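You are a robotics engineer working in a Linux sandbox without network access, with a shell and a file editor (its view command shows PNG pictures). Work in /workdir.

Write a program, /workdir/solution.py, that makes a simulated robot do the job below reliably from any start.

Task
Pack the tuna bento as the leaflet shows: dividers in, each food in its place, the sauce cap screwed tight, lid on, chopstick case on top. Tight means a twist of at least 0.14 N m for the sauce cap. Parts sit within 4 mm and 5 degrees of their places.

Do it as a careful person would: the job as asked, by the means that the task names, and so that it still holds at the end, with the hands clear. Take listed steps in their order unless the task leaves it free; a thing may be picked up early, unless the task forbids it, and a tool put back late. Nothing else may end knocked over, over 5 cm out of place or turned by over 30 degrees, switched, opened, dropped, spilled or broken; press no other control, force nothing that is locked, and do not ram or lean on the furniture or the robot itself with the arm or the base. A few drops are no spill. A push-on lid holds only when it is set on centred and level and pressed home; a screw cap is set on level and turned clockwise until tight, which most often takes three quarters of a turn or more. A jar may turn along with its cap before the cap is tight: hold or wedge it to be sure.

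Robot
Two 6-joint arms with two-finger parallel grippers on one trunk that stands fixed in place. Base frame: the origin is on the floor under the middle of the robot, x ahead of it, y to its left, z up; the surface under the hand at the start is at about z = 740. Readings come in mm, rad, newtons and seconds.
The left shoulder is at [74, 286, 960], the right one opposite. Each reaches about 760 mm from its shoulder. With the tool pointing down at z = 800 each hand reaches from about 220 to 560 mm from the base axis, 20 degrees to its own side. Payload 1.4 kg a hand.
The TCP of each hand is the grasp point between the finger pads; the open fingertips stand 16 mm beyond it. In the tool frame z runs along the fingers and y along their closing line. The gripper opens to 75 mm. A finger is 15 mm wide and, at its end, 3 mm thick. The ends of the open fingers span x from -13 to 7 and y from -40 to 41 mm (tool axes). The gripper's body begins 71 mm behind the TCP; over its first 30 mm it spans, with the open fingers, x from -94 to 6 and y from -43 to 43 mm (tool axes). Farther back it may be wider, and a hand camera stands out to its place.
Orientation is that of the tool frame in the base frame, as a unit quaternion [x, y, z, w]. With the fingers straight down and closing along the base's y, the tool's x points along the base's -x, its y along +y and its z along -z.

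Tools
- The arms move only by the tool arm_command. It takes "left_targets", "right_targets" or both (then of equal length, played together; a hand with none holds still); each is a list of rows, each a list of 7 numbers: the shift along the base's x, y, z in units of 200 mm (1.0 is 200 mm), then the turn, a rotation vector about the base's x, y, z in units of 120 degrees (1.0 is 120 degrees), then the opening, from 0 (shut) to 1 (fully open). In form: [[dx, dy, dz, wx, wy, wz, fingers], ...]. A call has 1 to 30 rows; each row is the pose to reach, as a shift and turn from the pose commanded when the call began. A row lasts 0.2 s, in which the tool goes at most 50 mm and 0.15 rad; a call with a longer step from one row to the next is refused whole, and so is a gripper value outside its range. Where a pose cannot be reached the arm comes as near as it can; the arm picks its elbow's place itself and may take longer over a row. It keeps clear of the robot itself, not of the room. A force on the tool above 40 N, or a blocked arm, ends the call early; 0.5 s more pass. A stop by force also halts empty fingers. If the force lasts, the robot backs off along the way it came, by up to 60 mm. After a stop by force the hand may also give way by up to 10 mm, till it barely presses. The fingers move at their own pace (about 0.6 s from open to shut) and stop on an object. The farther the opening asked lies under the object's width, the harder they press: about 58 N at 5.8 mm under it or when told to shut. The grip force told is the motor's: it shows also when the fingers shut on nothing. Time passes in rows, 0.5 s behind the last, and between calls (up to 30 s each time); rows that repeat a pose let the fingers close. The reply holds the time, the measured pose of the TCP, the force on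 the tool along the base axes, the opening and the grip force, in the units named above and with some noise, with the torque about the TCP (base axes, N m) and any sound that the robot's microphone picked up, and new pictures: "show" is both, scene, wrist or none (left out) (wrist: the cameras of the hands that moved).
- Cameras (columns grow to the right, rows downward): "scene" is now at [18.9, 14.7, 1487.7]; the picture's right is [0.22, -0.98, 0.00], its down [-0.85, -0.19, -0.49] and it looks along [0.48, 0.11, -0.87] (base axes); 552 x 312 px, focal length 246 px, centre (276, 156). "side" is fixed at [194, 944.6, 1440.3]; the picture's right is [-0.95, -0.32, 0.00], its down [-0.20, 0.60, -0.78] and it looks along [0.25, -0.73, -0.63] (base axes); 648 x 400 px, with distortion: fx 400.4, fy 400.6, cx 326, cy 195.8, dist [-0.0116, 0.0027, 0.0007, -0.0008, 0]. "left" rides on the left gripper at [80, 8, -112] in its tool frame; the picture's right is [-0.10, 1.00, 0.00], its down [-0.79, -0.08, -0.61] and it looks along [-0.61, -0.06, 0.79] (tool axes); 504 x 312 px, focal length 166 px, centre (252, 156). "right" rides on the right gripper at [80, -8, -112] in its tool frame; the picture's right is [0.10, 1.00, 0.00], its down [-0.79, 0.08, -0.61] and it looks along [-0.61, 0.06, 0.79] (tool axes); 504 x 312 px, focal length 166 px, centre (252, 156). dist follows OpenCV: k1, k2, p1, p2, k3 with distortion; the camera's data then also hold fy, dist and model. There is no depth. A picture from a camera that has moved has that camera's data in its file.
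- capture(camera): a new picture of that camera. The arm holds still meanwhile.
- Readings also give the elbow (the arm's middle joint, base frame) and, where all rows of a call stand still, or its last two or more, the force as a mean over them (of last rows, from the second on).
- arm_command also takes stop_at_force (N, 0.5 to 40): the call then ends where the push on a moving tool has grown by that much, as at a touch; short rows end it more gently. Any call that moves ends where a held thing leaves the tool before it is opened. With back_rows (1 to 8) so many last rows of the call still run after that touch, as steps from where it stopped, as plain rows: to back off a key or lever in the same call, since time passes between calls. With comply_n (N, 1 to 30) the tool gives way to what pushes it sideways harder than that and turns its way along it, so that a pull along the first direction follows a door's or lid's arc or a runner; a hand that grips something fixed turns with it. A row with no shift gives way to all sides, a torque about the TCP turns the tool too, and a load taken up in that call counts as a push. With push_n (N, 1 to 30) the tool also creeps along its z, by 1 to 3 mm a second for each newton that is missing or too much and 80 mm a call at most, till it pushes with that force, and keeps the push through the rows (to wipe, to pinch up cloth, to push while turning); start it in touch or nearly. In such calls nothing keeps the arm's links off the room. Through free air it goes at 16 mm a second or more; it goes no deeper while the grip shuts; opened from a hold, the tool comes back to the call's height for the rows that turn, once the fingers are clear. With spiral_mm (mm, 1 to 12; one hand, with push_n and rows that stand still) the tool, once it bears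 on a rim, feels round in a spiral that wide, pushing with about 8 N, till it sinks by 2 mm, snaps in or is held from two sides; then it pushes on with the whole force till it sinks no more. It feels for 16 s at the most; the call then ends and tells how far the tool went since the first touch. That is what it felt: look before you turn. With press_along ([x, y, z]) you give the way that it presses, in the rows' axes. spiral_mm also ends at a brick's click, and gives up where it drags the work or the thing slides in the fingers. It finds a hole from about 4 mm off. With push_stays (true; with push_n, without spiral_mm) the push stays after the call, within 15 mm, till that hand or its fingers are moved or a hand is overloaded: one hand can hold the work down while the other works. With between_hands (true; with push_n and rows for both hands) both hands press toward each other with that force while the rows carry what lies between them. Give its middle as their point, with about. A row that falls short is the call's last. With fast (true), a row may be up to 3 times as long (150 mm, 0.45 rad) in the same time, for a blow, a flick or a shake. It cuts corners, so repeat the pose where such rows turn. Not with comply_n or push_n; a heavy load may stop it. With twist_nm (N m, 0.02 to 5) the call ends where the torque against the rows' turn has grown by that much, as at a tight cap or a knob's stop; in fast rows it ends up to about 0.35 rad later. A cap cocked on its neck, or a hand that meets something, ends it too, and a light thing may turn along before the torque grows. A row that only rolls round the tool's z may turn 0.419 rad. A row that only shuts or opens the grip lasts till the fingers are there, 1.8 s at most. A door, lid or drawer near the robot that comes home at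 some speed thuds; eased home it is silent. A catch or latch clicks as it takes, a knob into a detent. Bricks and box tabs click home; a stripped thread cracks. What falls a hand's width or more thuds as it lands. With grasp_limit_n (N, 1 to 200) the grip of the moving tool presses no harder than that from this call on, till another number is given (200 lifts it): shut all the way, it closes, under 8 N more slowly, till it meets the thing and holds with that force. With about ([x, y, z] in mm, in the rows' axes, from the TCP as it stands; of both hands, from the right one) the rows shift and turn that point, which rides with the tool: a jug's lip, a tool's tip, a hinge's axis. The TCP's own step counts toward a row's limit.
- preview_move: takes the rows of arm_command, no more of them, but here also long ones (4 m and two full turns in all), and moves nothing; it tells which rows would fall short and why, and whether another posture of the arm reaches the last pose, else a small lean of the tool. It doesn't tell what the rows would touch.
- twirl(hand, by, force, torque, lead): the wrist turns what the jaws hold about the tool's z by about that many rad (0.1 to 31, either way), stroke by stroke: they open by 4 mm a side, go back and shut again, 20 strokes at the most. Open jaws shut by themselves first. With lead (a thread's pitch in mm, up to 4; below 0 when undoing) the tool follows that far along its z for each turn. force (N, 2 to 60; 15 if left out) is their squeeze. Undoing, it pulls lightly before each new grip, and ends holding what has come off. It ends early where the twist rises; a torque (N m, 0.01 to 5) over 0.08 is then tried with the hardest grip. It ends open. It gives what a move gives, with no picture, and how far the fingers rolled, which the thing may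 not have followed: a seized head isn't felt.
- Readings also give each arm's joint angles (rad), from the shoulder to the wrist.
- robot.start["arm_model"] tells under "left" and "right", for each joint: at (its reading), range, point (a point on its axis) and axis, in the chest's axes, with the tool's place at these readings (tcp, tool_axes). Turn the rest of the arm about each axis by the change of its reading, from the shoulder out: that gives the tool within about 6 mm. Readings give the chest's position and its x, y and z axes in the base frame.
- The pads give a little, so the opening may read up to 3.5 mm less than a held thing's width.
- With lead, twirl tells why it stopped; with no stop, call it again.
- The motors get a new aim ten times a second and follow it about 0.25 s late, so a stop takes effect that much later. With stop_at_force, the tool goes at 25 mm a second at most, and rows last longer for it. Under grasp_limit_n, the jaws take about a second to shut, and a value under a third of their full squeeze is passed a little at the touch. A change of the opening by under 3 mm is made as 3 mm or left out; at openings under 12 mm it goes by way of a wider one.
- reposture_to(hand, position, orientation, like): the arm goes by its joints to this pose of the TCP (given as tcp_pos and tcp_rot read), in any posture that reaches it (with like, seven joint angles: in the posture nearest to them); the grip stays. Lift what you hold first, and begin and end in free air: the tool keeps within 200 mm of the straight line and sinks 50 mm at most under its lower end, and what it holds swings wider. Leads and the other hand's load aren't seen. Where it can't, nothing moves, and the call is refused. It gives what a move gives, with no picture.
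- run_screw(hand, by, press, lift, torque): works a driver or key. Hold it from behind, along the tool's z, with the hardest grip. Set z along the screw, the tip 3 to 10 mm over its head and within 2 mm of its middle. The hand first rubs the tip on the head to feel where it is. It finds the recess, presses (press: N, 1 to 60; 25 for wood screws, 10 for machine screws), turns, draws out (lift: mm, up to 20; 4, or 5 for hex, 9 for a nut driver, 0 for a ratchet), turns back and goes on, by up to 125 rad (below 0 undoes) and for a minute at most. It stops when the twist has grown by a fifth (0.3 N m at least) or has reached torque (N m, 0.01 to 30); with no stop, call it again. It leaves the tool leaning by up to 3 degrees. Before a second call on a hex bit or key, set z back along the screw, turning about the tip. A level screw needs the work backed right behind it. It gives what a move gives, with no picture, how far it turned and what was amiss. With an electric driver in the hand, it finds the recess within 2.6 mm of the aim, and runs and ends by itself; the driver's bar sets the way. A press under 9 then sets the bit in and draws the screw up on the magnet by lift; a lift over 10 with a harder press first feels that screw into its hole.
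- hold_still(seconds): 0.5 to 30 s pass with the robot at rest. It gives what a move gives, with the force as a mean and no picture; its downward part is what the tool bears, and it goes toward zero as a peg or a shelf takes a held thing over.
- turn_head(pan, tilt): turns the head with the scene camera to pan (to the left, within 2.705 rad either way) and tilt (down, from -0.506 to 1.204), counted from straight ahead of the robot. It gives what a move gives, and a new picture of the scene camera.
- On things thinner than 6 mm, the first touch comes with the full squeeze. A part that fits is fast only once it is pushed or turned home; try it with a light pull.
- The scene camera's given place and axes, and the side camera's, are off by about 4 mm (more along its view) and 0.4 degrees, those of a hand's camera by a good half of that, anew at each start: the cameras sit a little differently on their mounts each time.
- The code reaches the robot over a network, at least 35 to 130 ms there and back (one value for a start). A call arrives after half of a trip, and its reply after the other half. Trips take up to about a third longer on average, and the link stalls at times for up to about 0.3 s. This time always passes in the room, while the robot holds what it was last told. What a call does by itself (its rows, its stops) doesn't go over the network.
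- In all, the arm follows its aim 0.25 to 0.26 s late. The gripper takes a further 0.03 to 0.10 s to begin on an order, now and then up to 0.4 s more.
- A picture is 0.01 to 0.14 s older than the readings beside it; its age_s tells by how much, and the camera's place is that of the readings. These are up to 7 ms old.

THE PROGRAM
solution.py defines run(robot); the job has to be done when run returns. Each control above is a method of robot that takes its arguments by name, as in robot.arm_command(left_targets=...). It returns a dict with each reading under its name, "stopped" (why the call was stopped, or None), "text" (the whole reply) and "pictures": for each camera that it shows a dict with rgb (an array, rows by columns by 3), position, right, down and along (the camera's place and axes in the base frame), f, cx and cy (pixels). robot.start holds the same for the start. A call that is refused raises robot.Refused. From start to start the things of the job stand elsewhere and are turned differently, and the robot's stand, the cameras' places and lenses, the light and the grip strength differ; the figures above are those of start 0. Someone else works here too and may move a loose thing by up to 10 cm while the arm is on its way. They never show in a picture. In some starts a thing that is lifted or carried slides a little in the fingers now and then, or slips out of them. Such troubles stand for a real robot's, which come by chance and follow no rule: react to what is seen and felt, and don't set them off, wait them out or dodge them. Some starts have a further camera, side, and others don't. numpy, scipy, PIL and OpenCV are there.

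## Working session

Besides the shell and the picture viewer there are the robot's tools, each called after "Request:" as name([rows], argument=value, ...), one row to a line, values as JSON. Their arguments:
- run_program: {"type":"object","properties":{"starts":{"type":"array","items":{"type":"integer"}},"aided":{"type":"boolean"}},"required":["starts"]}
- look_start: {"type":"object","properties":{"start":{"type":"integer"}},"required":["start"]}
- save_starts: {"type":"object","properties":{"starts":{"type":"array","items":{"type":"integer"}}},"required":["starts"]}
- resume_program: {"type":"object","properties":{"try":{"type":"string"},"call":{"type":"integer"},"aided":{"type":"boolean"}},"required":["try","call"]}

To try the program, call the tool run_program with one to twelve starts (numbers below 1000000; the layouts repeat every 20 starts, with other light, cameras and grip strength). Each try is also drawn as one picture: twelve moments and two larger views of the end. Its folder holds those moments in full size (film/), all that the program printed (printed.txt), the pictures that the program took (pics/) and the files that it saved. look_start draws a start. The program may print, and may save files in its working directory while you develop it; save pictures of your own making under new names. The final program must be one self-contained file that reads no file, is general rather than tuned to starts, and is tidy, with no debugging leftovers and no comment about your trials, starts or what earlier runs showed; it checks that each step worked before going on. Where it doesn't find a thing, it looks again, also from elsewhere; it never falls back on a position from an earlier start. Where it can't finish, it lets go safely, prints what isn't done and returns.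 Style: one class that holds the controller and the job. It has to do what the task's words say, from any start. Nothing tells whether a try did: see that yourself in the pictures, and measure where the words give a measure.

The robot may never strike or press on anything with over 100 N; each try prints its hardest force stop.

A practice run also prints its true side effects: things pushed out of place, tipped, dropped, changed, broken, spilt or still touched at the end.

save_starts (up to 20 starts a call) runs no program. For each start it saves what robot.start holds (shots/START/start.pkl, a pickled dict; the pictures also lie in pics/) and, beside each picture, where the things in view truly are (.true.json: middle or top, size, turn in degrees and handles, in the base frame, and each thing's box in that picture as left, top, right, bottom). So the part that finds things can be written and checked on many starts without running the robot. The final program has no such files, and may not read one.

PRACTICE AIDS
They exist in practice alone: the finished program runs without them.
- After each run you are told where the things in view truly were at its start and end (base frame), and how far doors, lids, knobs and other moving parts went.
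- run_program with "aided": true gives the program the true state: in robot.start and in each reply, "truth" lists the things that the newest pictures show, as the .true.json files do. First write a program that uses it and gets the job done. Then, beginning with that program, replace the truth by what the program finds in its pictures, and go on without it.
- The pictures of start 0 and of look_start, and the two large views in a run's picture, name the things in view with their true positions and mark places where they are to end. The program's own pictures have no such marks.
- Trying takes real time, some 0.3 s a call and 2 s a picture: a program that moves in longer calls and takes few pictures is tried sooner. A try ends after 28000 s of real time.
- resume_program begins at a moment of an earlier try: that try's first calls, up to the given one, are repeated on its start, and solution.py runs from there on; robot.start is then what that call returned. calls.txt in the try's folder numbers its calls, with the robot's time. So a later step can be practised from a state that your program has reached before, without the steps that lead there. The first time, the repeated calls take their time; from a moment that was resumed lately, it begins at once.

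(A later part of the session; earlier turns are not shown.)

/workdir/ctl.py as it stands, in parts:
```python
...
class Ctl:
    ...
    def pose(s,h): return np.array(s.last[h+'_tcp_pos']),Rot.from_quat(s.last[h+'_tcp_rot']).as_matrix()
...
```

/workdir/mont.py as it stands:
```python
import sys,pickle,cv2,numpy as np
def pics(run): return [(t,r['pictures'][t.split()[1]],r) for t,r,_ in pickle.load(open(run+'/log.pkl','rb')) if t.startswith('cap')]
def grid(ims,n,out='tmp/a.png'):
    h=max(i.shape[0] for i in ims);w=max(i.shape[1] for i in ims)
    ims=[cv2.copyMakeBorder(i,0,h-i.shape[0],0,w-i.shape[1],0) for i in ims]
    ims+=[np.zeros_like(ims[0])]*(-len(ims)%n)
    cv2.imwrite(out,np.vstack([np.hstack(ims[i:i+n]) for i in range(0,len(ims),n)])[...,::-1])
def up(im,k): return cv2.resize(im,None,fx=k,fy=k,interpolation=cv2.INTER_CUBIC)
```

View /workdir/start0/pics/000_scene.png

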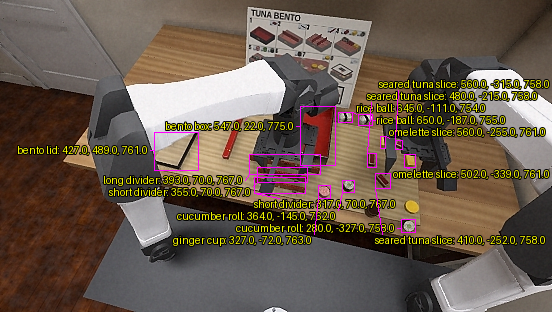

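View /workdir/tmp/all0.png

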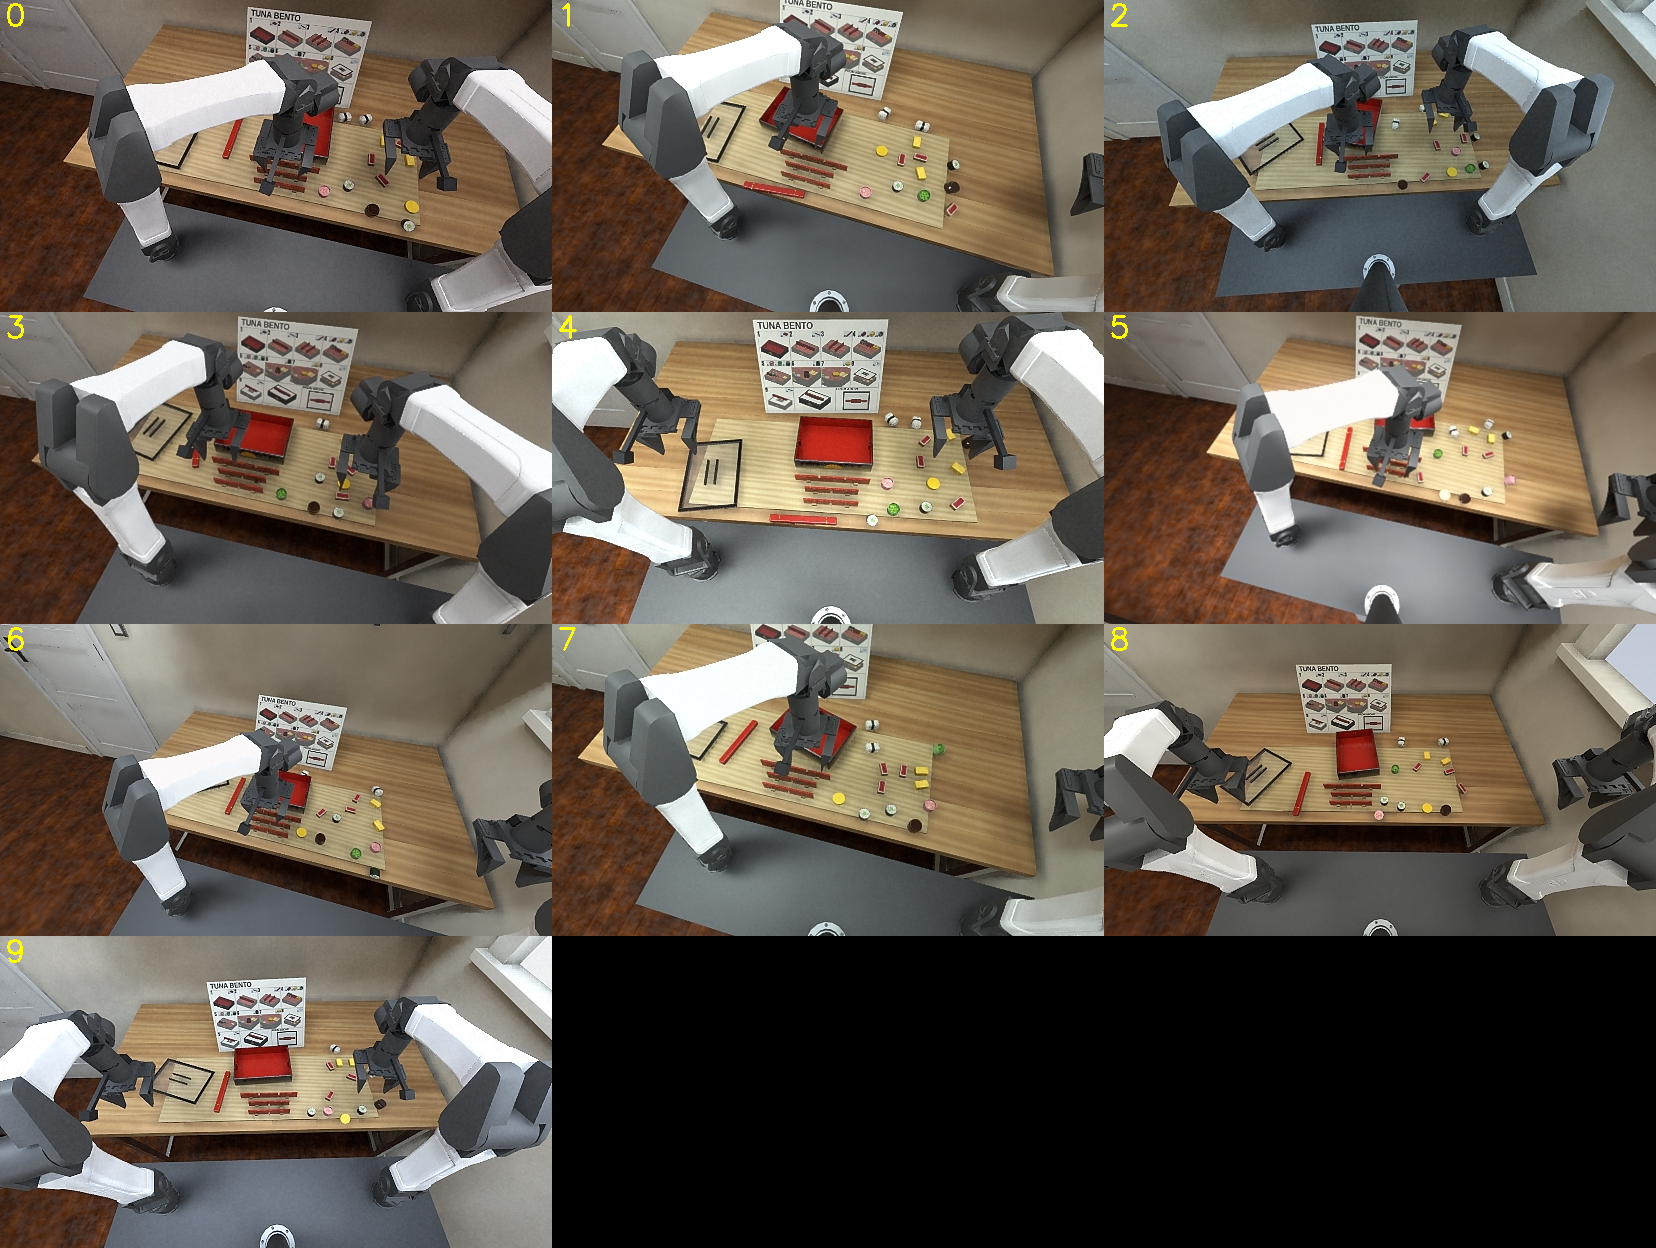

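```bash
cd /workdir; head -60 tmp/summ.txt; ls runs/006_start4 runs/006_start4/pics | head -60; cat shots/0/pics/*scene.true.json | head -60
```

```text
== start 0 ['scene', 'right', 'left', 'side'] [267.0, 58.8, 978.5] [326.5, -219.7, 977.3] [-0.1, 0.1, 960.1] [0.222, 1.058] [('scene', 245.9, (312, 552, 3)), ('right', 166.2, (312, 504, 3)), ('left', 166.2, (312, 504, 3)), ('side', 400.4, (400, 648, 3))]
    bean cup [575.0, -388.0, 757.0] [35.0, 35.0, 26.0] -12.0 20 [738.0, 777.0] 
    bento box [547.0, 22.0, 775.0] [247.0, 176.0, 55.0] -180.0 1 [745.0, 806.0] 
    bento lid [427.0, 489.0, 761.0] [247.0, 176.0, 22.0] -2.0 0 [750.0, 772.0] 
    cucumber roll [280.0, -327.0, 758.0] [32.0, 32.0, 24.0] -169.0 30 [738.0, 777.0] 
    cucumber roll [364.0, -145.0, 762.0] [32.0, 32.0, 24.0] 75.0 0 [750.0, 774.0] 
    ginger cup [327.0, -72.0, 763.0] [35.0, 35.0, 26.0] -1.0 0 [750.0, 776.0] 
    long divider [393.0, 70.0, 767.0] [235.0, 5.0, 34.0] -90.0 0 [750.0, 784.0] 
    omelette slice [502.0, -339.0, 761.0] [26.0, 42.0, 22.0] 98.0 0 [750.0, 772.0] 
    omelette slice [560.0, -255.0, 761.0] [26.0, 42.0, 22.0] -90.0 0 [750.0, 772.0] 
    rice ball [645.0, -111.0, 754.0] [31.0, 48.0, 29.0] 19.0 0 [740.0, 769.0] 
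    rice ball [650.0, -187.0, 755.0] [31.0, 48.0, 29.0] 32.0 90 [740.0, 771.0] 
    seared tuna slice [410.0, -252.0, 758.0] [22.0, 44.0, 16.0] -47.0 0 [750.0, 766.0] 
    seared tuna slice [480.0, -215.0, 758.0] [22.0, 44.0, 16.0] -90.0 0 [750.0, 766.0] 
    seared tuna slice [560.0, -315.0, 758.0] [22.0, 44.0, 16.0] -20.0 0 [750.0, 766.0] 
    short divider [317.0, 70.0, 767.0] [164.0, 5.0, 34.0] -90.0 0 [750.0, 784.0] 
    short divider [355.0, 70.0, 767.0] [164.0, 5.0, 34.0] -90.0 0 [750.0, 784.0] 
== start 1 ['scene', 'right', 'left', 'side'] [290.3, 165.7, 977.1] [271.3, -453.9, 1015.1] [-0.3, -0.1, 960.1] [0.286, 1.098] [('scene', 241.9, (312, 552, 3)), ('right', 166.2, (312, 504, 3)), ('left', 166.2, (312, 504, 3)), ('side', 537.3, (400, 648, 3))]
    bean cup [322.0, -199.0, 763.0] [35.0, 35.0, 26.0] -81.0 0 [750.0, 776.0] 
    bento box [482.0, 255.0, 777.0] [247.0, 176.0, 55.0] 80.0 0 [750.0, 805.0] 
    bento lid [364.0, 567.0, 761.0] [247.0, 176.0, 22.0] -178.0 0 [750.0, 772.0] 
    cucumber roll [329.0, -116.0, 762.0] [32.0, 32.0, 24.0] -41.0 0 [750.0, 774.0] 
    cucumber roll [460.0, -284.0, 757.0] [32.0, 32.0, 24.0] 36.0 24 [737.0, 777.0] 
    ginger cup [280.0, -23.0, 763.0] [35.0, 35.0, 26.0] -59.0 0 [750.0, 776.0] 
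    long divider [343.0, 170.0, 767.0] [235.0, 5.0, 34.0] -90.0 0 [750.0, 784.0] 
    omelette slice [396.0, -182.0, 761.0] [26.0, 42.0, 22.0] -70.0 0 [750.0, 772.0] 
    omelette slice [510.0, -155.0, 761.0] [26.0, 42.0, 22.0] -90.0 0 [750.0, 772.0] 
    rice ball [589.0, -168.0, 754.0] [31.0, 48.0, 29.0] 172.0 0 [740.0, 769.0] 
    rice ball [608.0, -26.0, 754.0] [31.0, 48.0, 29.0] 62.0 0 [740.0, 769.0] 
    seared tuna slice [306.0, -287.0, 753.0] [22.0, 44.0, 16.0] 54.0 16 [740.0, 767.0] 
    seared tuna slice [430.0, -115.0, 758.0] [22.0, 44.0, 16.0] -90.0 0 [750.0, 766.0] 
    seared tuna slice [456.0, -175.0, 758.0] [22.0, 44.0, 16.0] -3.0 0 [750.0, 766.0] 
    short divider [267.0, 170.0, 767.0] [164.0, 5.0, 34.0] -90.0 0 [750.0, 784.0] 
    short divider [305.0, 170.0, 767.0] [164.0, 5.0, 34.0] -90.0 0 [750.0, 784.0] 
== start 2 ['scene', 'right', 'left', 'side'] [266.2, 64.8, 978.1] [331.2, -213.3, 976.7] [0.3, 0.1, 960.0] [-0.058, 1.131] [('scene', 197.9, (312, 552, 3)), ('right', 166.2, (312, 504, 3)), ('left', 166.2, (312, 504, 3)), ('side', 390.1, (400, 648, 3))]
    bean cup [275.0, -375.0, 763.0] [35.0, 35.0, 26.0] -39.0 0 [750.0, 776.0] 
    bento box [511.0, 63.0, 775.0] [247.0, 176.0, 55.0] 166.0 2 [744.0, 807.0] 
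    bento lid [440.0, 440.0, 761.0] [247.0, 176.0, 22.0] 128.0 0 [750.0, 772.0] 
    cucumber roll [288.0, -438.0, 756.0] [32.0, 32.0, 24.0] 46.0 21 [737.0, 776.0] 
    cucumber roll [419.0, -438.0, 756.0] [32.0, 32.0, 24.0] -163.0 20 [738.0, 775.0] 
    ginger cup [352.0, -336.0, 763.0] [35.0, 35.0, 26.0] -116.0 0 [750.0, 776.0] 
    long divider [343.0, 20.0, 767.0] [235.0, 5.0, 34.0] -90.0 0 [750.0, 784.0] 
    omelette slice [506.0, -267.0, 761.0] [26.0, 42.0, 22.0] -69.0 0 [750.0, 772.0] 
    omelette slice [540.0, -323.0, 761.0] [26.0, 42.0, 22.0] -22.0 0 [750.0, 772.0] 
    rice ball [502.0, -103.0, 764.0] [31.0, 48.0, 29.0] -106.0 0 [750.0, 779.0] 
    rice ball [586.0, -246.0, 754.0] [31.0, 48.0, 29.0] -179.0 0 [740.0, 769.0] 
    seared tuna slice [252.0, -195.0, 758.0] [22.0, 44.0, 16.0] 42.0 0 [750.0, 766.0] 
    seared tuna slice [388.0, -266.0, 758.0] [22.0, 44.0, 16.0] 99.0 0 [750.0, 766.0] 
    seared tuna slice [415.0, -386.0, 758.0] [22.0, 44.0, 16.0] 88.0 0 [750.0, 766.0] 
    short divider [267.0, 20.0, 767.0] [164.0, 5.0, 34.0] -90.0 0 [750.0, 784.0] 
    short divider [305.0, 20.0, 767.0] [164.0, 5.0, 34.0] -90.0 0 [750.0, 784.0] 
== start 3 ['scene', 'right', 'left', 'side'] [323.2, 226.3, 976.8] [313.4, -108.9, 977.0] [-0.2, -0.3, 959.9] [0.229, 1.03] [('scene', 252.5, (312, 552, 3)), ('right', 166.2, (312, 504, 3)), ('left', 166.2, (312, 504, 3)), ('side', 407.6, (400, 648, 3))]
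    bean cup [360.0, 77.0, 763.0] [35.0, 35.0, 26.0] -26.0 0 [750.0, 776.0] 
    bento box [562.0, 217.0, 777.0] [247.0, 176.0, 55.0] -90.0 0 [750.0, 805.0] 
    bento lid [524.0, 598.0, 761.0] [247.0, 176.0, 22.0] 168.0 0 [750.0, 772.0] 
    cucumber roll [338.0, -105.0, 762.0] [32.0, 32.0, 24.0] -167.0 0 [750.0, 774.0] 
    cucumber roll [447.0, -34.0, 762.0] [32.0, 32.0, 24.0] 105.0 0 [750.0, 774.0] 
    ginger cup [390.0, -193.0, 763.0] [35.0, 35.0, 26.0] 129.0 0 [750.0, 776.0] 
    long divider [435.0, 218.0, 767.0] [235.0, 5.0, 34.0] -90.0 0 [750.0, 784.0] 
    omelette slice [560.0, -200.0, 761.0] [26.0, 42.0, 22.0] 59.0 0 [750.0, 772.0] 
runs/006_start4:
calls.txt
film
film.png
log.pkl
pics
printed.txt
solution.py

runs/006_start4/pics:
000_left.json
000_left.png
000_right.json
000_right.png
000_scene.json
000_scene.png
000_side.json
000_side.png
001_scene.json
001_scene.png
004_right.json
004_right.png
008_right.json
008_right.png
011_right.json
011_right.png
015_right.json
015_right.png
018_right.json
018_right.png
022_right.json
022_right.png
025_right.json
025_right.png
029_right.json
029_right.png
032_right.json
032_right.png
036_right.json
036_right.png
039_right.json
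039_right.png
043_right.json
043_right.png
046_right.json
046_right.png
050_right.json
050_right.png
053_right.json
053_right.png
057_right.json
057_right.png
060_right.json
060_right.png
064_right.json
064_right.png
068_right.json
068_right.png
073_left.json
073_left.png
{"time_s": 0.0, "things": [{"name": "bento box", "centre": [547.0, 22.0, 775.0], "size": [247.0, 176.0, 55.0], "yaw": -180.0, "tilt": 1, "foot_top_z": [745.0, 806.0], "box": [300, 106, 335, 165]}, {"name": "long divider", "centre": [393.0, 70.0, 767.0], "size": [235.0, 5.0, 34.0], "yaw": -90.0, "tilt": 0, "foot_top_z": [750.0, 784.0], "box": [249, 154, 320, 174]}, {"name": "bento lid", "centre": [427.0, 489.0, 761.0], "size": [247.0, 176.0, 22.0], "yaw": -2.0, "tilt": 0, "foot_top_z": [750.0, 772.0], "box": [154, 132, 198, 170]}, {"name": "short divider", "centre": [355.0, 70.0, 767.0], "size": [164.0, 5.0, 34.0], "yaw": -90.0, "tilt": 0, "foot_top_z": [750.0, 784.0], "box": [257, 167, 307, 182]}, {"name": "short divider", "centre": [317.0, 70.0, 767.0], "size": [164.0, 5.0, 34.0], "yaw": -90.0, "tilt": 0, "foot_top_z": [750.0, 784.0], "box": [254, 177, 305, 193]}, {"name": "rice ball", "centre": [645.0, -111.0, 754.0], "size": [31.0, 48.0, 29.0], "yaw": 19.0, "tilt": 0, "foot_top_z": [740.0, 769.0], "box": [338, 112, 352, 122]}, {"name": "omelette slice", "centre": [560.0, -255.0, 761.0], "size": [26.0, 42.0, 22.0], "yaw": -90.0, "tilt": 0, "foot_top_z": [750.0, 772.0], "box": [380, 136, 385, 148]}, {"name": "cucumber roll", "centre": [280.0, -327.0, 758.0], "size": [32.0, 32.0, 24.0], "yaw": -169.0, "tilt": 30, "foot_top_z": [738.0, 777.0], "box": [401, 219, 415, 232]}, {"name": "rice ball", "centre": [650.0, -187.0, 755.0], "size": [31.0, 48.0, 29.0], "yaw": 32.0, "tilt": 90, "foot_top_z": [740.0, 771.0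], "box": [358, 114, 372, 125]}, {"name": "omelette slice", "centre": [502.0, -339.0, 761.0], "size": [26.0, 42.0, 22.0], "yaw": 98.0, "tilt": 0, "foot_top_z": [750.0, 772.0], "box": [404, 154, 415, 167]}, {"name": "cucumber roll", "centre": [364.0, -145.0, 762.0], "size": [32.0, 32.0, 24.0], "yaw": 75.0, "tilt": 0, "foot_top_z": [750.0, 774.0], "box": [342, 180, 354, 192]}, {"name": "seared tuna slice", "centre": [410.0, -252.0, 758.0], "size": [22.0, 44.0, 16.0], "yaw": -47.0, "tilt": 0, "foot_top_z": [750.0, 766.0], "box": [375, 173, 390, 188]}, {"name": "seared tuna slice", "centre": [480.0, -215.0, 758.0], "size": [22.0, 44.0, 16.0], "yaw": -90.0, "tilt": 0, "foot_top_z": [750.0, 766.0], "box": [367, 153, 376, 167]}, {"name": "seared tuna slice", "centre": [560.0, -315.0, 758.0], "size": [22.0, 44.0, 16.0], "yaw": -20.0, "tilt": 0, "foot_top_z": [750.0, 766.0], "box": [395, 140, 402, 149]}, {"name": "bean cup", "centre": [575.0, -388.0, 757.0], "size": [35.0, 35.0, 26.0], "yaw": -12.0, "tilt": 20, "foot_top_z": [738.0, 777.0]}, {"name": "ginger cup", "centre": [327.0, -72.0, 763.0], "size": [35.0, 35.0, 26.0], "yaw": -1.0, "tilt": 0, "foot_top_z": [750.0, 776.0], "box": [318, 185, 330, 198]}]}
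```

View /workdir/tmp/b.png

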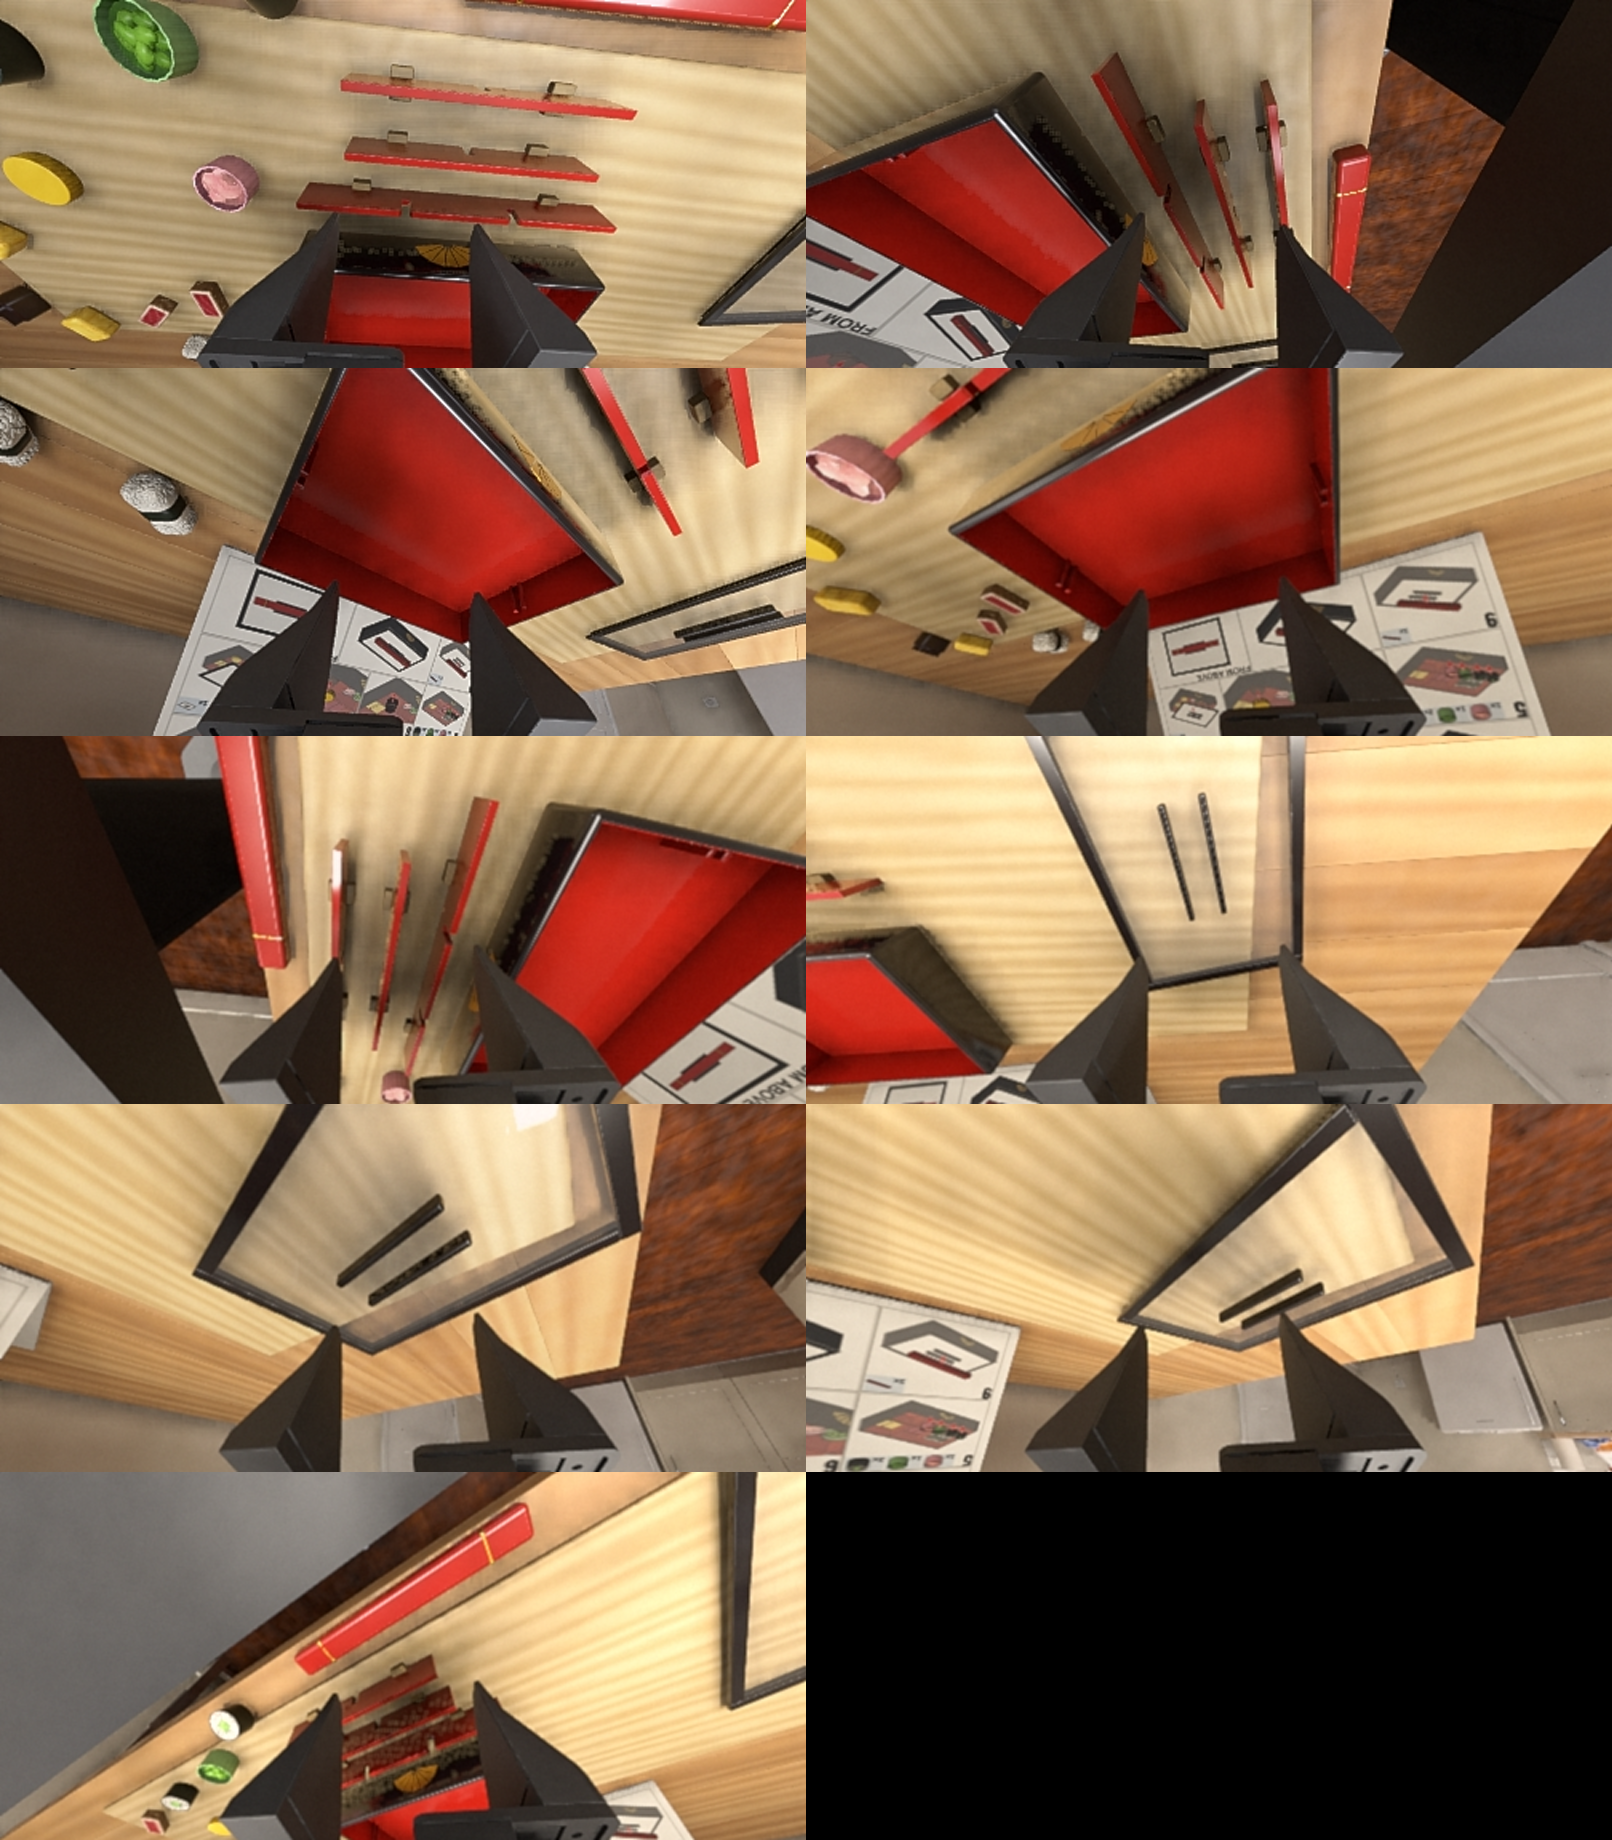

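```bash
cd /workdir; python -c "
import cv2,numpy as np
ims=[cv2.imread(f'tmp/panel{i}.png') for i in range(3,9)]
print([i.shape for i in ims])
ims=[cv2.resize(i,(600,int(600*i.shape[0]/i.shape[1])),interpolation=cv2.INTER_AREA)[...,::-1] for i in ims]
from mont import *
grid(ims,3,'tmp/a.png')
"; cat tmp/armfit.py; cat runs/010_start4/calls.txt | head -5; python - <<'E'
import pickle
s=pickle.load(open('/workdir/shots/0/start.pkl','rb'))
for k,v in s.items():
    if k not in('pictures',): print(k, str(v)[:900])
print({k:(v if k!='rgb' else v.shape) for k,v in s['pictures']['left'].items()})
E
```

```text
[(600, 720, 3), (600, 720, 3), (600, 720, 3), (600, 720, 3), (600, 720, 3), (600, 720, 3)]
import sys; sys.path.insert(0,'/workdir'); sys.path.insert(0,'/workdir/tmp')
from armerr import *
from scipy.optimize import least_squares
st=pickle.load(open('shots/4/start.pkl','rb'))
TB=T(Rz(-np.pi/2),[470,20,750])
G=dict(off=range(6),g=range(7,11),he=range(12,18),box=range(18,22),dim=[22,23],lens=[24,25],rho=[26],gl=[30,31],dl=[27],ml=range(33,39),sin=range(39,51),geo=range(51,69),sc=range(69,75))
sig=np.ones(75)*3; sig[15:18]=.3; sig[12:15]=2.5; sig[18:21]=.5; sig[21]=.4
for run in ('runs/007_start4',):
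  DD=pickle.load(open(run+'/fit.pkl','rb'))
  for h in('left','right'):
    a=Arm(st,h); D=[];seen=[];prev=None;sg=[]
    for d in DD:
        if d[0]!=h: continue
        if prev is not None and 'box' in d[1] and sum(d[7])>110 and d[6]<0.2 and not any(np.abs(d[2]-s).max()<.03 for s in seen): D.append(d); seen.append(d[2]); sg.append(np.clip((d[2]-prev)/.02,-1,1))
        prev=d[2]
    pre=[]
    for d in D:
        q,_=a.ik(d[3][:3,3],d[3][:3,:3],d[2]); p,R,P,A=a.fk(q,True)
        cm=[(P[1]+P[2])/2,(P[2]+P[3])/2,P[3],P[4],P[5]+R@[0,0,40]]; ms=[1.4,1.0,0.45,0.4,0.7]
        tau=np.array([sum(m*np.cross(c-P[j],[0,0,-9.81e-3])@A[j] for k,(m,c) in enumerate(zip(ms,cm)) if k+1>=j) for j in range(6)])
        pre.append((P,A,tau,q))
    def res(x,per=False):
        out=[]
        for d,(P,A,tau,q),s in zip(D,pre,sg):
            dq=np.radians(x[:6]+x[6:12]*tau+x[33:39]*s+x[39:45]*np.sin(q)+x[45:51]*np.cos(q)+x[69:75]*q); dq[3:5]+=np.radians(x[30:32]*np.tanh(tau[3:5]/.1))
            M=np.eye(4)
            for j in range(6): r=rv(A[j]*dq[j]); M=M@T(r,P[j]-r@P[j])
            C=M@d[3]@d[4]@ex(np.r_[x[12:15],np.radians(x[15:18])])
            Mb=np.linalg.inv(C)@TB@ex(np.r_[x[18:21],0,0,np.radians(x[21])])
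            U,tg,n=[k[::3] for k in d[8]]; Q=(U*[119.5+x[22],84+x[23],55-x[26]])@Mb[:3,:3].T+Mb[:3,3]
            xy=Q[:,:2]/Q[:,2:]; r2=(xy**2).sum(1)[:,None]; uv=xy*(1+x[25]*.01*r2)*(166.2+x[24])+[251.5,155.5]
            gp=np.c_[n*166.2/Q[:,2:],-(n*Q[:,:2]).sum(1)*166.2/Q[:,2]**2]
            out.append(((tg-uv)*n).sum(1)-x[26]*np.linalg.norm(gp,axis=1)-x[27])
        return out if per else np.r_[np.concatenate(out),x/sig*2]
    base='off he box dim rho dl '
    for name in(base+'ml',base+'g ml',base+'g ml gl',base+'g ml sc',base+'g ml sin'):
        idx=sum([list(G[k]) for k in name.split()],[])
        def f(z): x=np.zeros(75);x[idx]=z;return res(x)
        z=np.zeros(len(idx))
        for it in range(4):
            r=f(z); J=np.array([(f(z+1e-3*e)-r)/1e-3 for e in np.eye(len(z))]).T; dz=0*z
            for k in range(8):
                w=1/np.sqrt(1+((r+J@dz)/.5)**2); w[-75:]=1; dz=-np.linalg.solve(J.T@(J*w[:,None]),J.T@(w*r))
            z+=dz
        x=np.zeros(75);x[idx]=z
        if name==base+'g ml gl': print('   per image',np.array([np.sqrt((e**2).mean()) for e in res(x,True)]))
        e=np.concatenate(res(x,True)); print(run[-2:],h,name[len(base):],'rms %.2f med %.2f'%(e.std(),np.median(abs(e))),*[f'{k}{x[list(G[k])]}' for k in (name.split() if name==base+'g ml' else name.split()[8:])])
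1 1.8 s arm_command
2 7.6 s arm_command
3 13.4 s arm_command
4 19.3 s arm_command
5 25.1 s arm_command
stopped None
text t: 0.0
left_tcp_pos: [267.0, 58.8, 978.5]
left_tcp_rot: [0.008, 1.0, 0.0, 0.005]
left_ft_force: [-0.3, 0.6, 0.2]
left_torque: [0.0, 0.01, -0.01]
left_width: 75.0
left_grip_force: 0.1
left_joint angles: [0.771, 0.286, 0.0, 1.501, 1.347, 1.578, 0.756]
left_elbow: [128.0, 234.2, 1213.0]
right_tcp_pos: [326.5, -219.7, 977.3]
right_tcp_rot: [-0.003, 1.0, 0.007, -0.002]
right_ft_force: [0.3, -1.0, 0.6]
right_torque: [0.0, -0.02, 0.03]
right_width: 75.0
right_grip_force: 0.1
right_joint angles: [0.246, 0.187, 0.0, 1.634, 1.323, 1.557, 0.239]
right_elbow: [127.2, -283.1, 1218.9]
chest position: [-0.1, 0.1, 960.1]
chest axes: [[1.0, -0.0002, 0.0], [0.0002, 1.0, 0.0], [0.0, 0.0, 1.0]]
head pan, tilt: [0.222, 1.058]
t 0.0
left_tcp_pos [267.0, 58.8, 978.5]
left_tcp_rot [0.008, 1.0, 0.0, 0.005]
left_ft_force [-0.3, 0.6, 0.2]
left_torque [0.0, 0.01, -0.01]
left_width 75.0
left_grip_force 0.1
left_joint angles [0.771, 0.286, 0.0, 1.501, 1.347, 1.578, 0.756]
left_elbow [128.0, 234.2, 1213.0]
right_tcp_pos [326.5, -219.7, 977.3]
right_tcp_rot [-0.003, 1.0, 0.007, -0.002]
right_ft_force [0.3, -1.0, 0.6]
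right_torque [0.0, -0.02, 0.03]
right_width 75.0
right_grip_force 0.1
right_joint angles [0.246, 0.187, 0.0, 1.634, 1.323, 1.557, 0.239]
right_elbow [127.2, -283.1, 1218.9]
chest position [-0.1, 0.1, 960.1]
chest axes [[1.0, -0.0002, 0.0], [0.0002, 1.0, 0.0], [0.0, 0.0, 1.0]]
head pan, tilt [0.222, 1.058]
arm_model {'left': {'at': [0.77056, 0.28658, 0.0, 1.50046, 1.3467, 1.5783, 0.75485], 'range': [[-2.58309, 3.01942], [-1.53589, 2.05949], [0.0, 0.0], [0.03491, 3.05433], [-1.53589, 1.53589], [0.03491, 3.10669], [-2.05949, 2.05949]], 'point': [[60.0, 300.0, -40.9], [74.3, 286.1, 0.0], [74.3, 286.1, 0.0], [127.9, 234.1, 253.2], [308.8, 58.4, 259.3], [337.6, 30.5, 185.6], [309.7, 58.0, 150.0]], 'axis': [[0.0, 0.0, -1.0], [0.6965, 0.7175, 0.0], [0.0, 0.0, 0.0], [0.6965, 0.7175, 0.0], [0.6965, 0.7175, 0.0], [0.7175, -0.6965, 0.008], [-0.011, 0.0001, 0.9999]], 'slides': [False, False, False, False, False, False, False], 'tcp': [267.1, 58.7, 18.5], 'tool_axes': [[-0.9998, 0.0156, -0.011], [0.0156, 0.9999, 0.0], [0.011, -0.0001, -0.9999]]}, 'right': {'at': [0.24679, 0.18588, 0.0, 1.6331, 1.32244, 1.55614, 0.23911], 'range': [[-2.58309, 3.01942], [-1.53589, 2.05949], [0.0, 0.0], [0.03491, 3.05433], [-1.5358
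{'position': array([ 187.4,   67.8, 1089.1]), 'right': array([0.1139, 0.9935, 0.002 ]), 'down': array([ 0.7789, -0.0905,  0.6205]), 'along': array([ 0.6166, -0.0691, -0.7842]), 'f': 166.2, 'cx': 252.0, 'cy': 156.0, 'age_s': 0.013, 'rgb': (312, 504, 3)}
```

```bash
cd /workdir
cat > geo.py <<'E'
import numpy as np
from scipy.spatial.transform import Rotation
inv = np.linalg.inv
norm = np.linalg.norm
SIDE = {'left': 1, 'right': -1}
LOW = np.array([-2.4, -1.45, 0.45, -1.50, -1.45, -2.0])
HIGH = np.array([2.4, 1.95, 2.95, 1.50, 1.45, 2.0])
FLIP = np.diag([-1., 1, -1, 1])
def shift(x=0., y=0., z=0.):
    out = np.tile(np.eye(4), np.broadcast(x, y, z).shape + (1, 1))
    out[..., 0, 3], out[..., 1, 3], out[..., 2, 3] = x, y, z
    return out
def turn(axis, angle):
    a, b = (axis + 1) % 3, (axis + 2) % 3
    out = np.tile(np.eye(4), np.shape(angle) + (1, 1))
    out[..., a, a] = out[..., b, b] = np.cos(angle)
    out[..., b, a] = np.sin(angle)
    out[..., a, b] = -np.sin(angle)
    return out
def twist(step):
    step = np.asarray(step, float)
    out = shift(step[..., 0], step[..., 1], step[..., 2])
    out[..., :3, :3] = Rotation.from_rotvec(step[..., 3:].reshape(-1, 3)).as_matrix().reshape(step.shape[:-1] + (3, 3))
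    return out
def untwist(pose):
    spin = Rotation.from_matrix(pose[..., :3, :3].reshape(-1, 3, 3)).as_rotvec()
    return np.concatenate([pose[..., :3, 3], spin.reshape(pose.shape[:-2] + (3,))], -1)
def carry(pose, points):
    return points @ np.swapaxes(pose[..., :3, :3], -1, -2) + pose[..., None, :3, 3]
def links(hand, q):
    q = np.moveaxis(np.asarray(q), -1, 0)
    shoulder = shift(60, 300 * SIDE[hand], 960) @ turn(2, q[0]) @ shift(20)
    elbow = shoulder @ turn(1, q[1]) @ shift(z=264)
    pitch = elbow @ turn(1, q[2] - np.pi / 2) @ shift(245, 0, 60)
    wrist = pitch @ turn(1, q[3] - np.pi / 2) @ shift(z=-74)
    tool = wrist @ turn(0, q[4]) @ turn(2, q[5]) @ FLIP @ shift(44, 0, 166.3)
    return shoulder, elbow, pitch, wrist, tool
def forward(hand, q): return links(hand, q)[-1]
def inverse(hand, pose):
    wrist = shift(-60, -300 * SIDE[hand], -960) @ pose @ shift(-44, 0, -166.3) @ FLIP
    pan = np.arctan2(wrist[..., 1, 3], wrist[..., 0, 3])
    m = turn(2, -pan) @ wrist
    pitch = np.arctan2(m[..., 0, 2], m[..., 2, 2])
    out, up = m[..., 0, 3] - 20 + 74 * np.sin(pitch), m[..., 2, 3] + 74 * np.cos(pitch)
    span, fore = np.hypot(out, up), np.hypot(245, 60)
    lift = np.arctan2(out, up) - np.arccos(np.clip((264 ** 2 + span ** 2 - fore ** 2) / (528 * span), -1, 1))
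    bend = np.arccos(np.clip((span ** 2 - 264 ** 2 - fore ** 2) / (528 * fore), -1, 1)) + np.arctan2(60, 245)
    return np.stack([pan, lift, bend, pitch + np.pi - lift - bend, -np.arcsin(np.clip(m[..., 1, 2], -1, 1)),
                     np.arctan2(m[..., 1, 0], m[..., 1, 1])], -1)
def joints(hand, reply):
    r = np.array(reply[hand + '_joint angles']); s = SIDE[hand]
    return np.array([-s * r[0], r[1], r[3], r[4], s * (r[5] - np.pi / 2), s * r[6]])
def loads(hand, q):
    shoulder, elbow, pitch, wrist, tool = links(hand, q)
    base = inv(shoulder)
    e, p, g = (base @ elbow)[..., 0, 3], (base @ pitch)[..., 0, 3], base @ tool @ shift(-34, 0, -116)
    t3 = .0108 * (g[..., 0, 3] - p); t2 = t3 + .02 * (p - e); t1 = t2 + .032 * e
    return np.stack([0 * e, t1, t2, t3, -.0108 * g[..., 1, 3], 0 * e], -1)
def read_pose(hand, reply):
    T = np.eye(4); T[:3, :3] = Rotation.from_quat(reply[hand + '_tcp_rot']).as_matrix(); T[:3, 3] = reply[hand + '_tcp_pos']; return T
def cam_pose(pic):
    T = np.eye(4); T[:3, :3] = Rotation.from_matrix(np.array([pic['right'], pic['down'], pic['along']]).T).as_matrix(); T[:3, 3] = pic['position']; return T
E
python - <<'E'
import pickle,numpy as np
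from geo import *
np.set_printoptions(precision=3,suppress=True,linewidth=170)
for i in range(0,20,3):
    s=pickle.load(open(f'shots/{i}/start.pkl','rb'))
    for h in('left','right'):
        q=joints(h,s);T=forward(h,q);Tr=read_pose(h,s)
        print(i,h,untwist(inv(T)@Tr),(inverse(h,Tr)-q)*1e3, untwist(inv(T)@cam_pose(s['pictures'][h])),)
L=pickle.load(open('runs/007_start4/log.pkl','rb'))
for h in('left','right'):
    E=np.array([untwist(inv(forward(h,joints(h,r)))@read_pose(h,r)) for t,r,c in L if t.endswith(h)])
    print(h,len(E),E.mean(0),E.std(0))
    E=np.array([untwist(inv(forward(h,joints(h,r)))@cam_pose(r['pictures'][h])) for t,r,c in L if t.startswith('cap '+h)])
    print(h,len(E),E.mean(0),E.std(0))
E
```

```text
0 left [-0.227  0.118  0.074 -0.     0.     0.001] [ 0.744  0.799 -0.673  0.233 -0.298 -1.769] [  78.337    7.929 -111.354   -0.497   -0.548    1.603]
0 right [ 0.018  0.284 -0.466 -0.001 -0.002  0.001] [ 0.328 -1.612 -0.221 -0.065  0.755 -1.325] [  79.213   -7.63  -112.335   -0.537   -0.484    1.416]
3 left [ 0.245 -0.201  0.049  0.001  0.001  0.002] [-0.326 -0.198  0.564  0.136 -1.398 -1.64 ] [  79.071    8.359 -111.592   -0.496   -0.547    1.601]
3 right [ 0.211  0.03  -0.058  0.    -0.    -0.001] [ 0.749 -0.627  0.528  0.026 -0.562  0.224] [  79.326   -7.432 -112.082   -0.535   -0.483    1.414]
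6 left [-0.517  0.051 -0.202 -0.    -0.001 -0.   ] [ 0.616  1.03  -2.227  0.516  0.551 -0.615] [  79.548    8.582 -111.757   -0.494   -0.549    1.601]
6 right [-0.219 -0.001 -0.363 -0.001 -0.    -0.001] [-0.026  0.878 -2.489  1.604  0.912  0.965] [  79.387   -7.257 -111.779   -0.532   -0.487    1.416]
9 left [ 0.596  0.132 -0.029 -0.001  0.001 -0.   ] [ 0.543 -1.348  1.554  0.519  0.846 -0.495] [  80.488    7.503 -111.373   -0.495   -0.546    1.601]
9 right [ 0.327  0.092  0.16  -0.     0.003 -0.001] [ 0.329  1.092 -0.213  1.649  0.203  0.671] [  79.805   -7.628 -111.943   -0.532   -0.482    1.415]
12 left [ 0.079 -0.092  0.336 -0.002  0.     0.001] [-1.181  1.083  0.068  0.159  1.455  0.179] [  78.905    8.314 -111.305   -0.498   -0.547    1.604]
12 right [ 0.161 -0.314 -0.23   0.001 -0.002  0.002] [-1.847 -1.432  0.255 -1.053  0.774 -0.156] [  79.477   -7.779 -112.242   -0.534   -0.485    1.417]
15 left [-0.076 -0.451 -0.086  0.001 -0.002 -0.   ] [-0.953 -0.621  0.118 -1.421 -0.328  1.007] [  78.712    8.054 -111.411   -0.497   -0.548    1.601]
15 right [ 0.298 -0.386 -0.021  0.     0.     0.002] [-1.618 -0.173  0.117  0.037 -0.495 -0.524] [  79.394   -7.867 -112.147   -0.535   -0.483    1.417]
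18 left [ 0.009 -0.262 -0.227 -0.     0.001  0.002] [-0.464  1.907 -3.063  2.064 -0.696 -1.501] [  79.475    8.818 -111.487   -0.494   -0.549    1.604]
18 right [ 0.237 -0.133  0.049  0.001 -0.     0.001] [ 0.223 -1.131  1.495 -0.448 -1.108 -1.216] [  79.481   -7.241 -111.996   -0.531   -0.485    1.418]
left 99 [ 0.039  0.027 -0.004  0.     0.    -0.   ] [0.272 0.27  0.193 0.001 0.001 0.001]
left 75 [  80.206    7.745 -111.716   -0.497   -0.549    1.602] [0.576 1.138 0.686 0.006 0.006 0.006]
right 99 [ 0.037 -0.046 -0.006  0.     0.     0.   ] [0.238 0.276 0.235 0.001 0.001 0.001]
right 75 [  79.453   -7.512 -112.025   -0.533   -0.485    1.416] [0.631 1.12  0.866 0.007 0.006 0.006]
```

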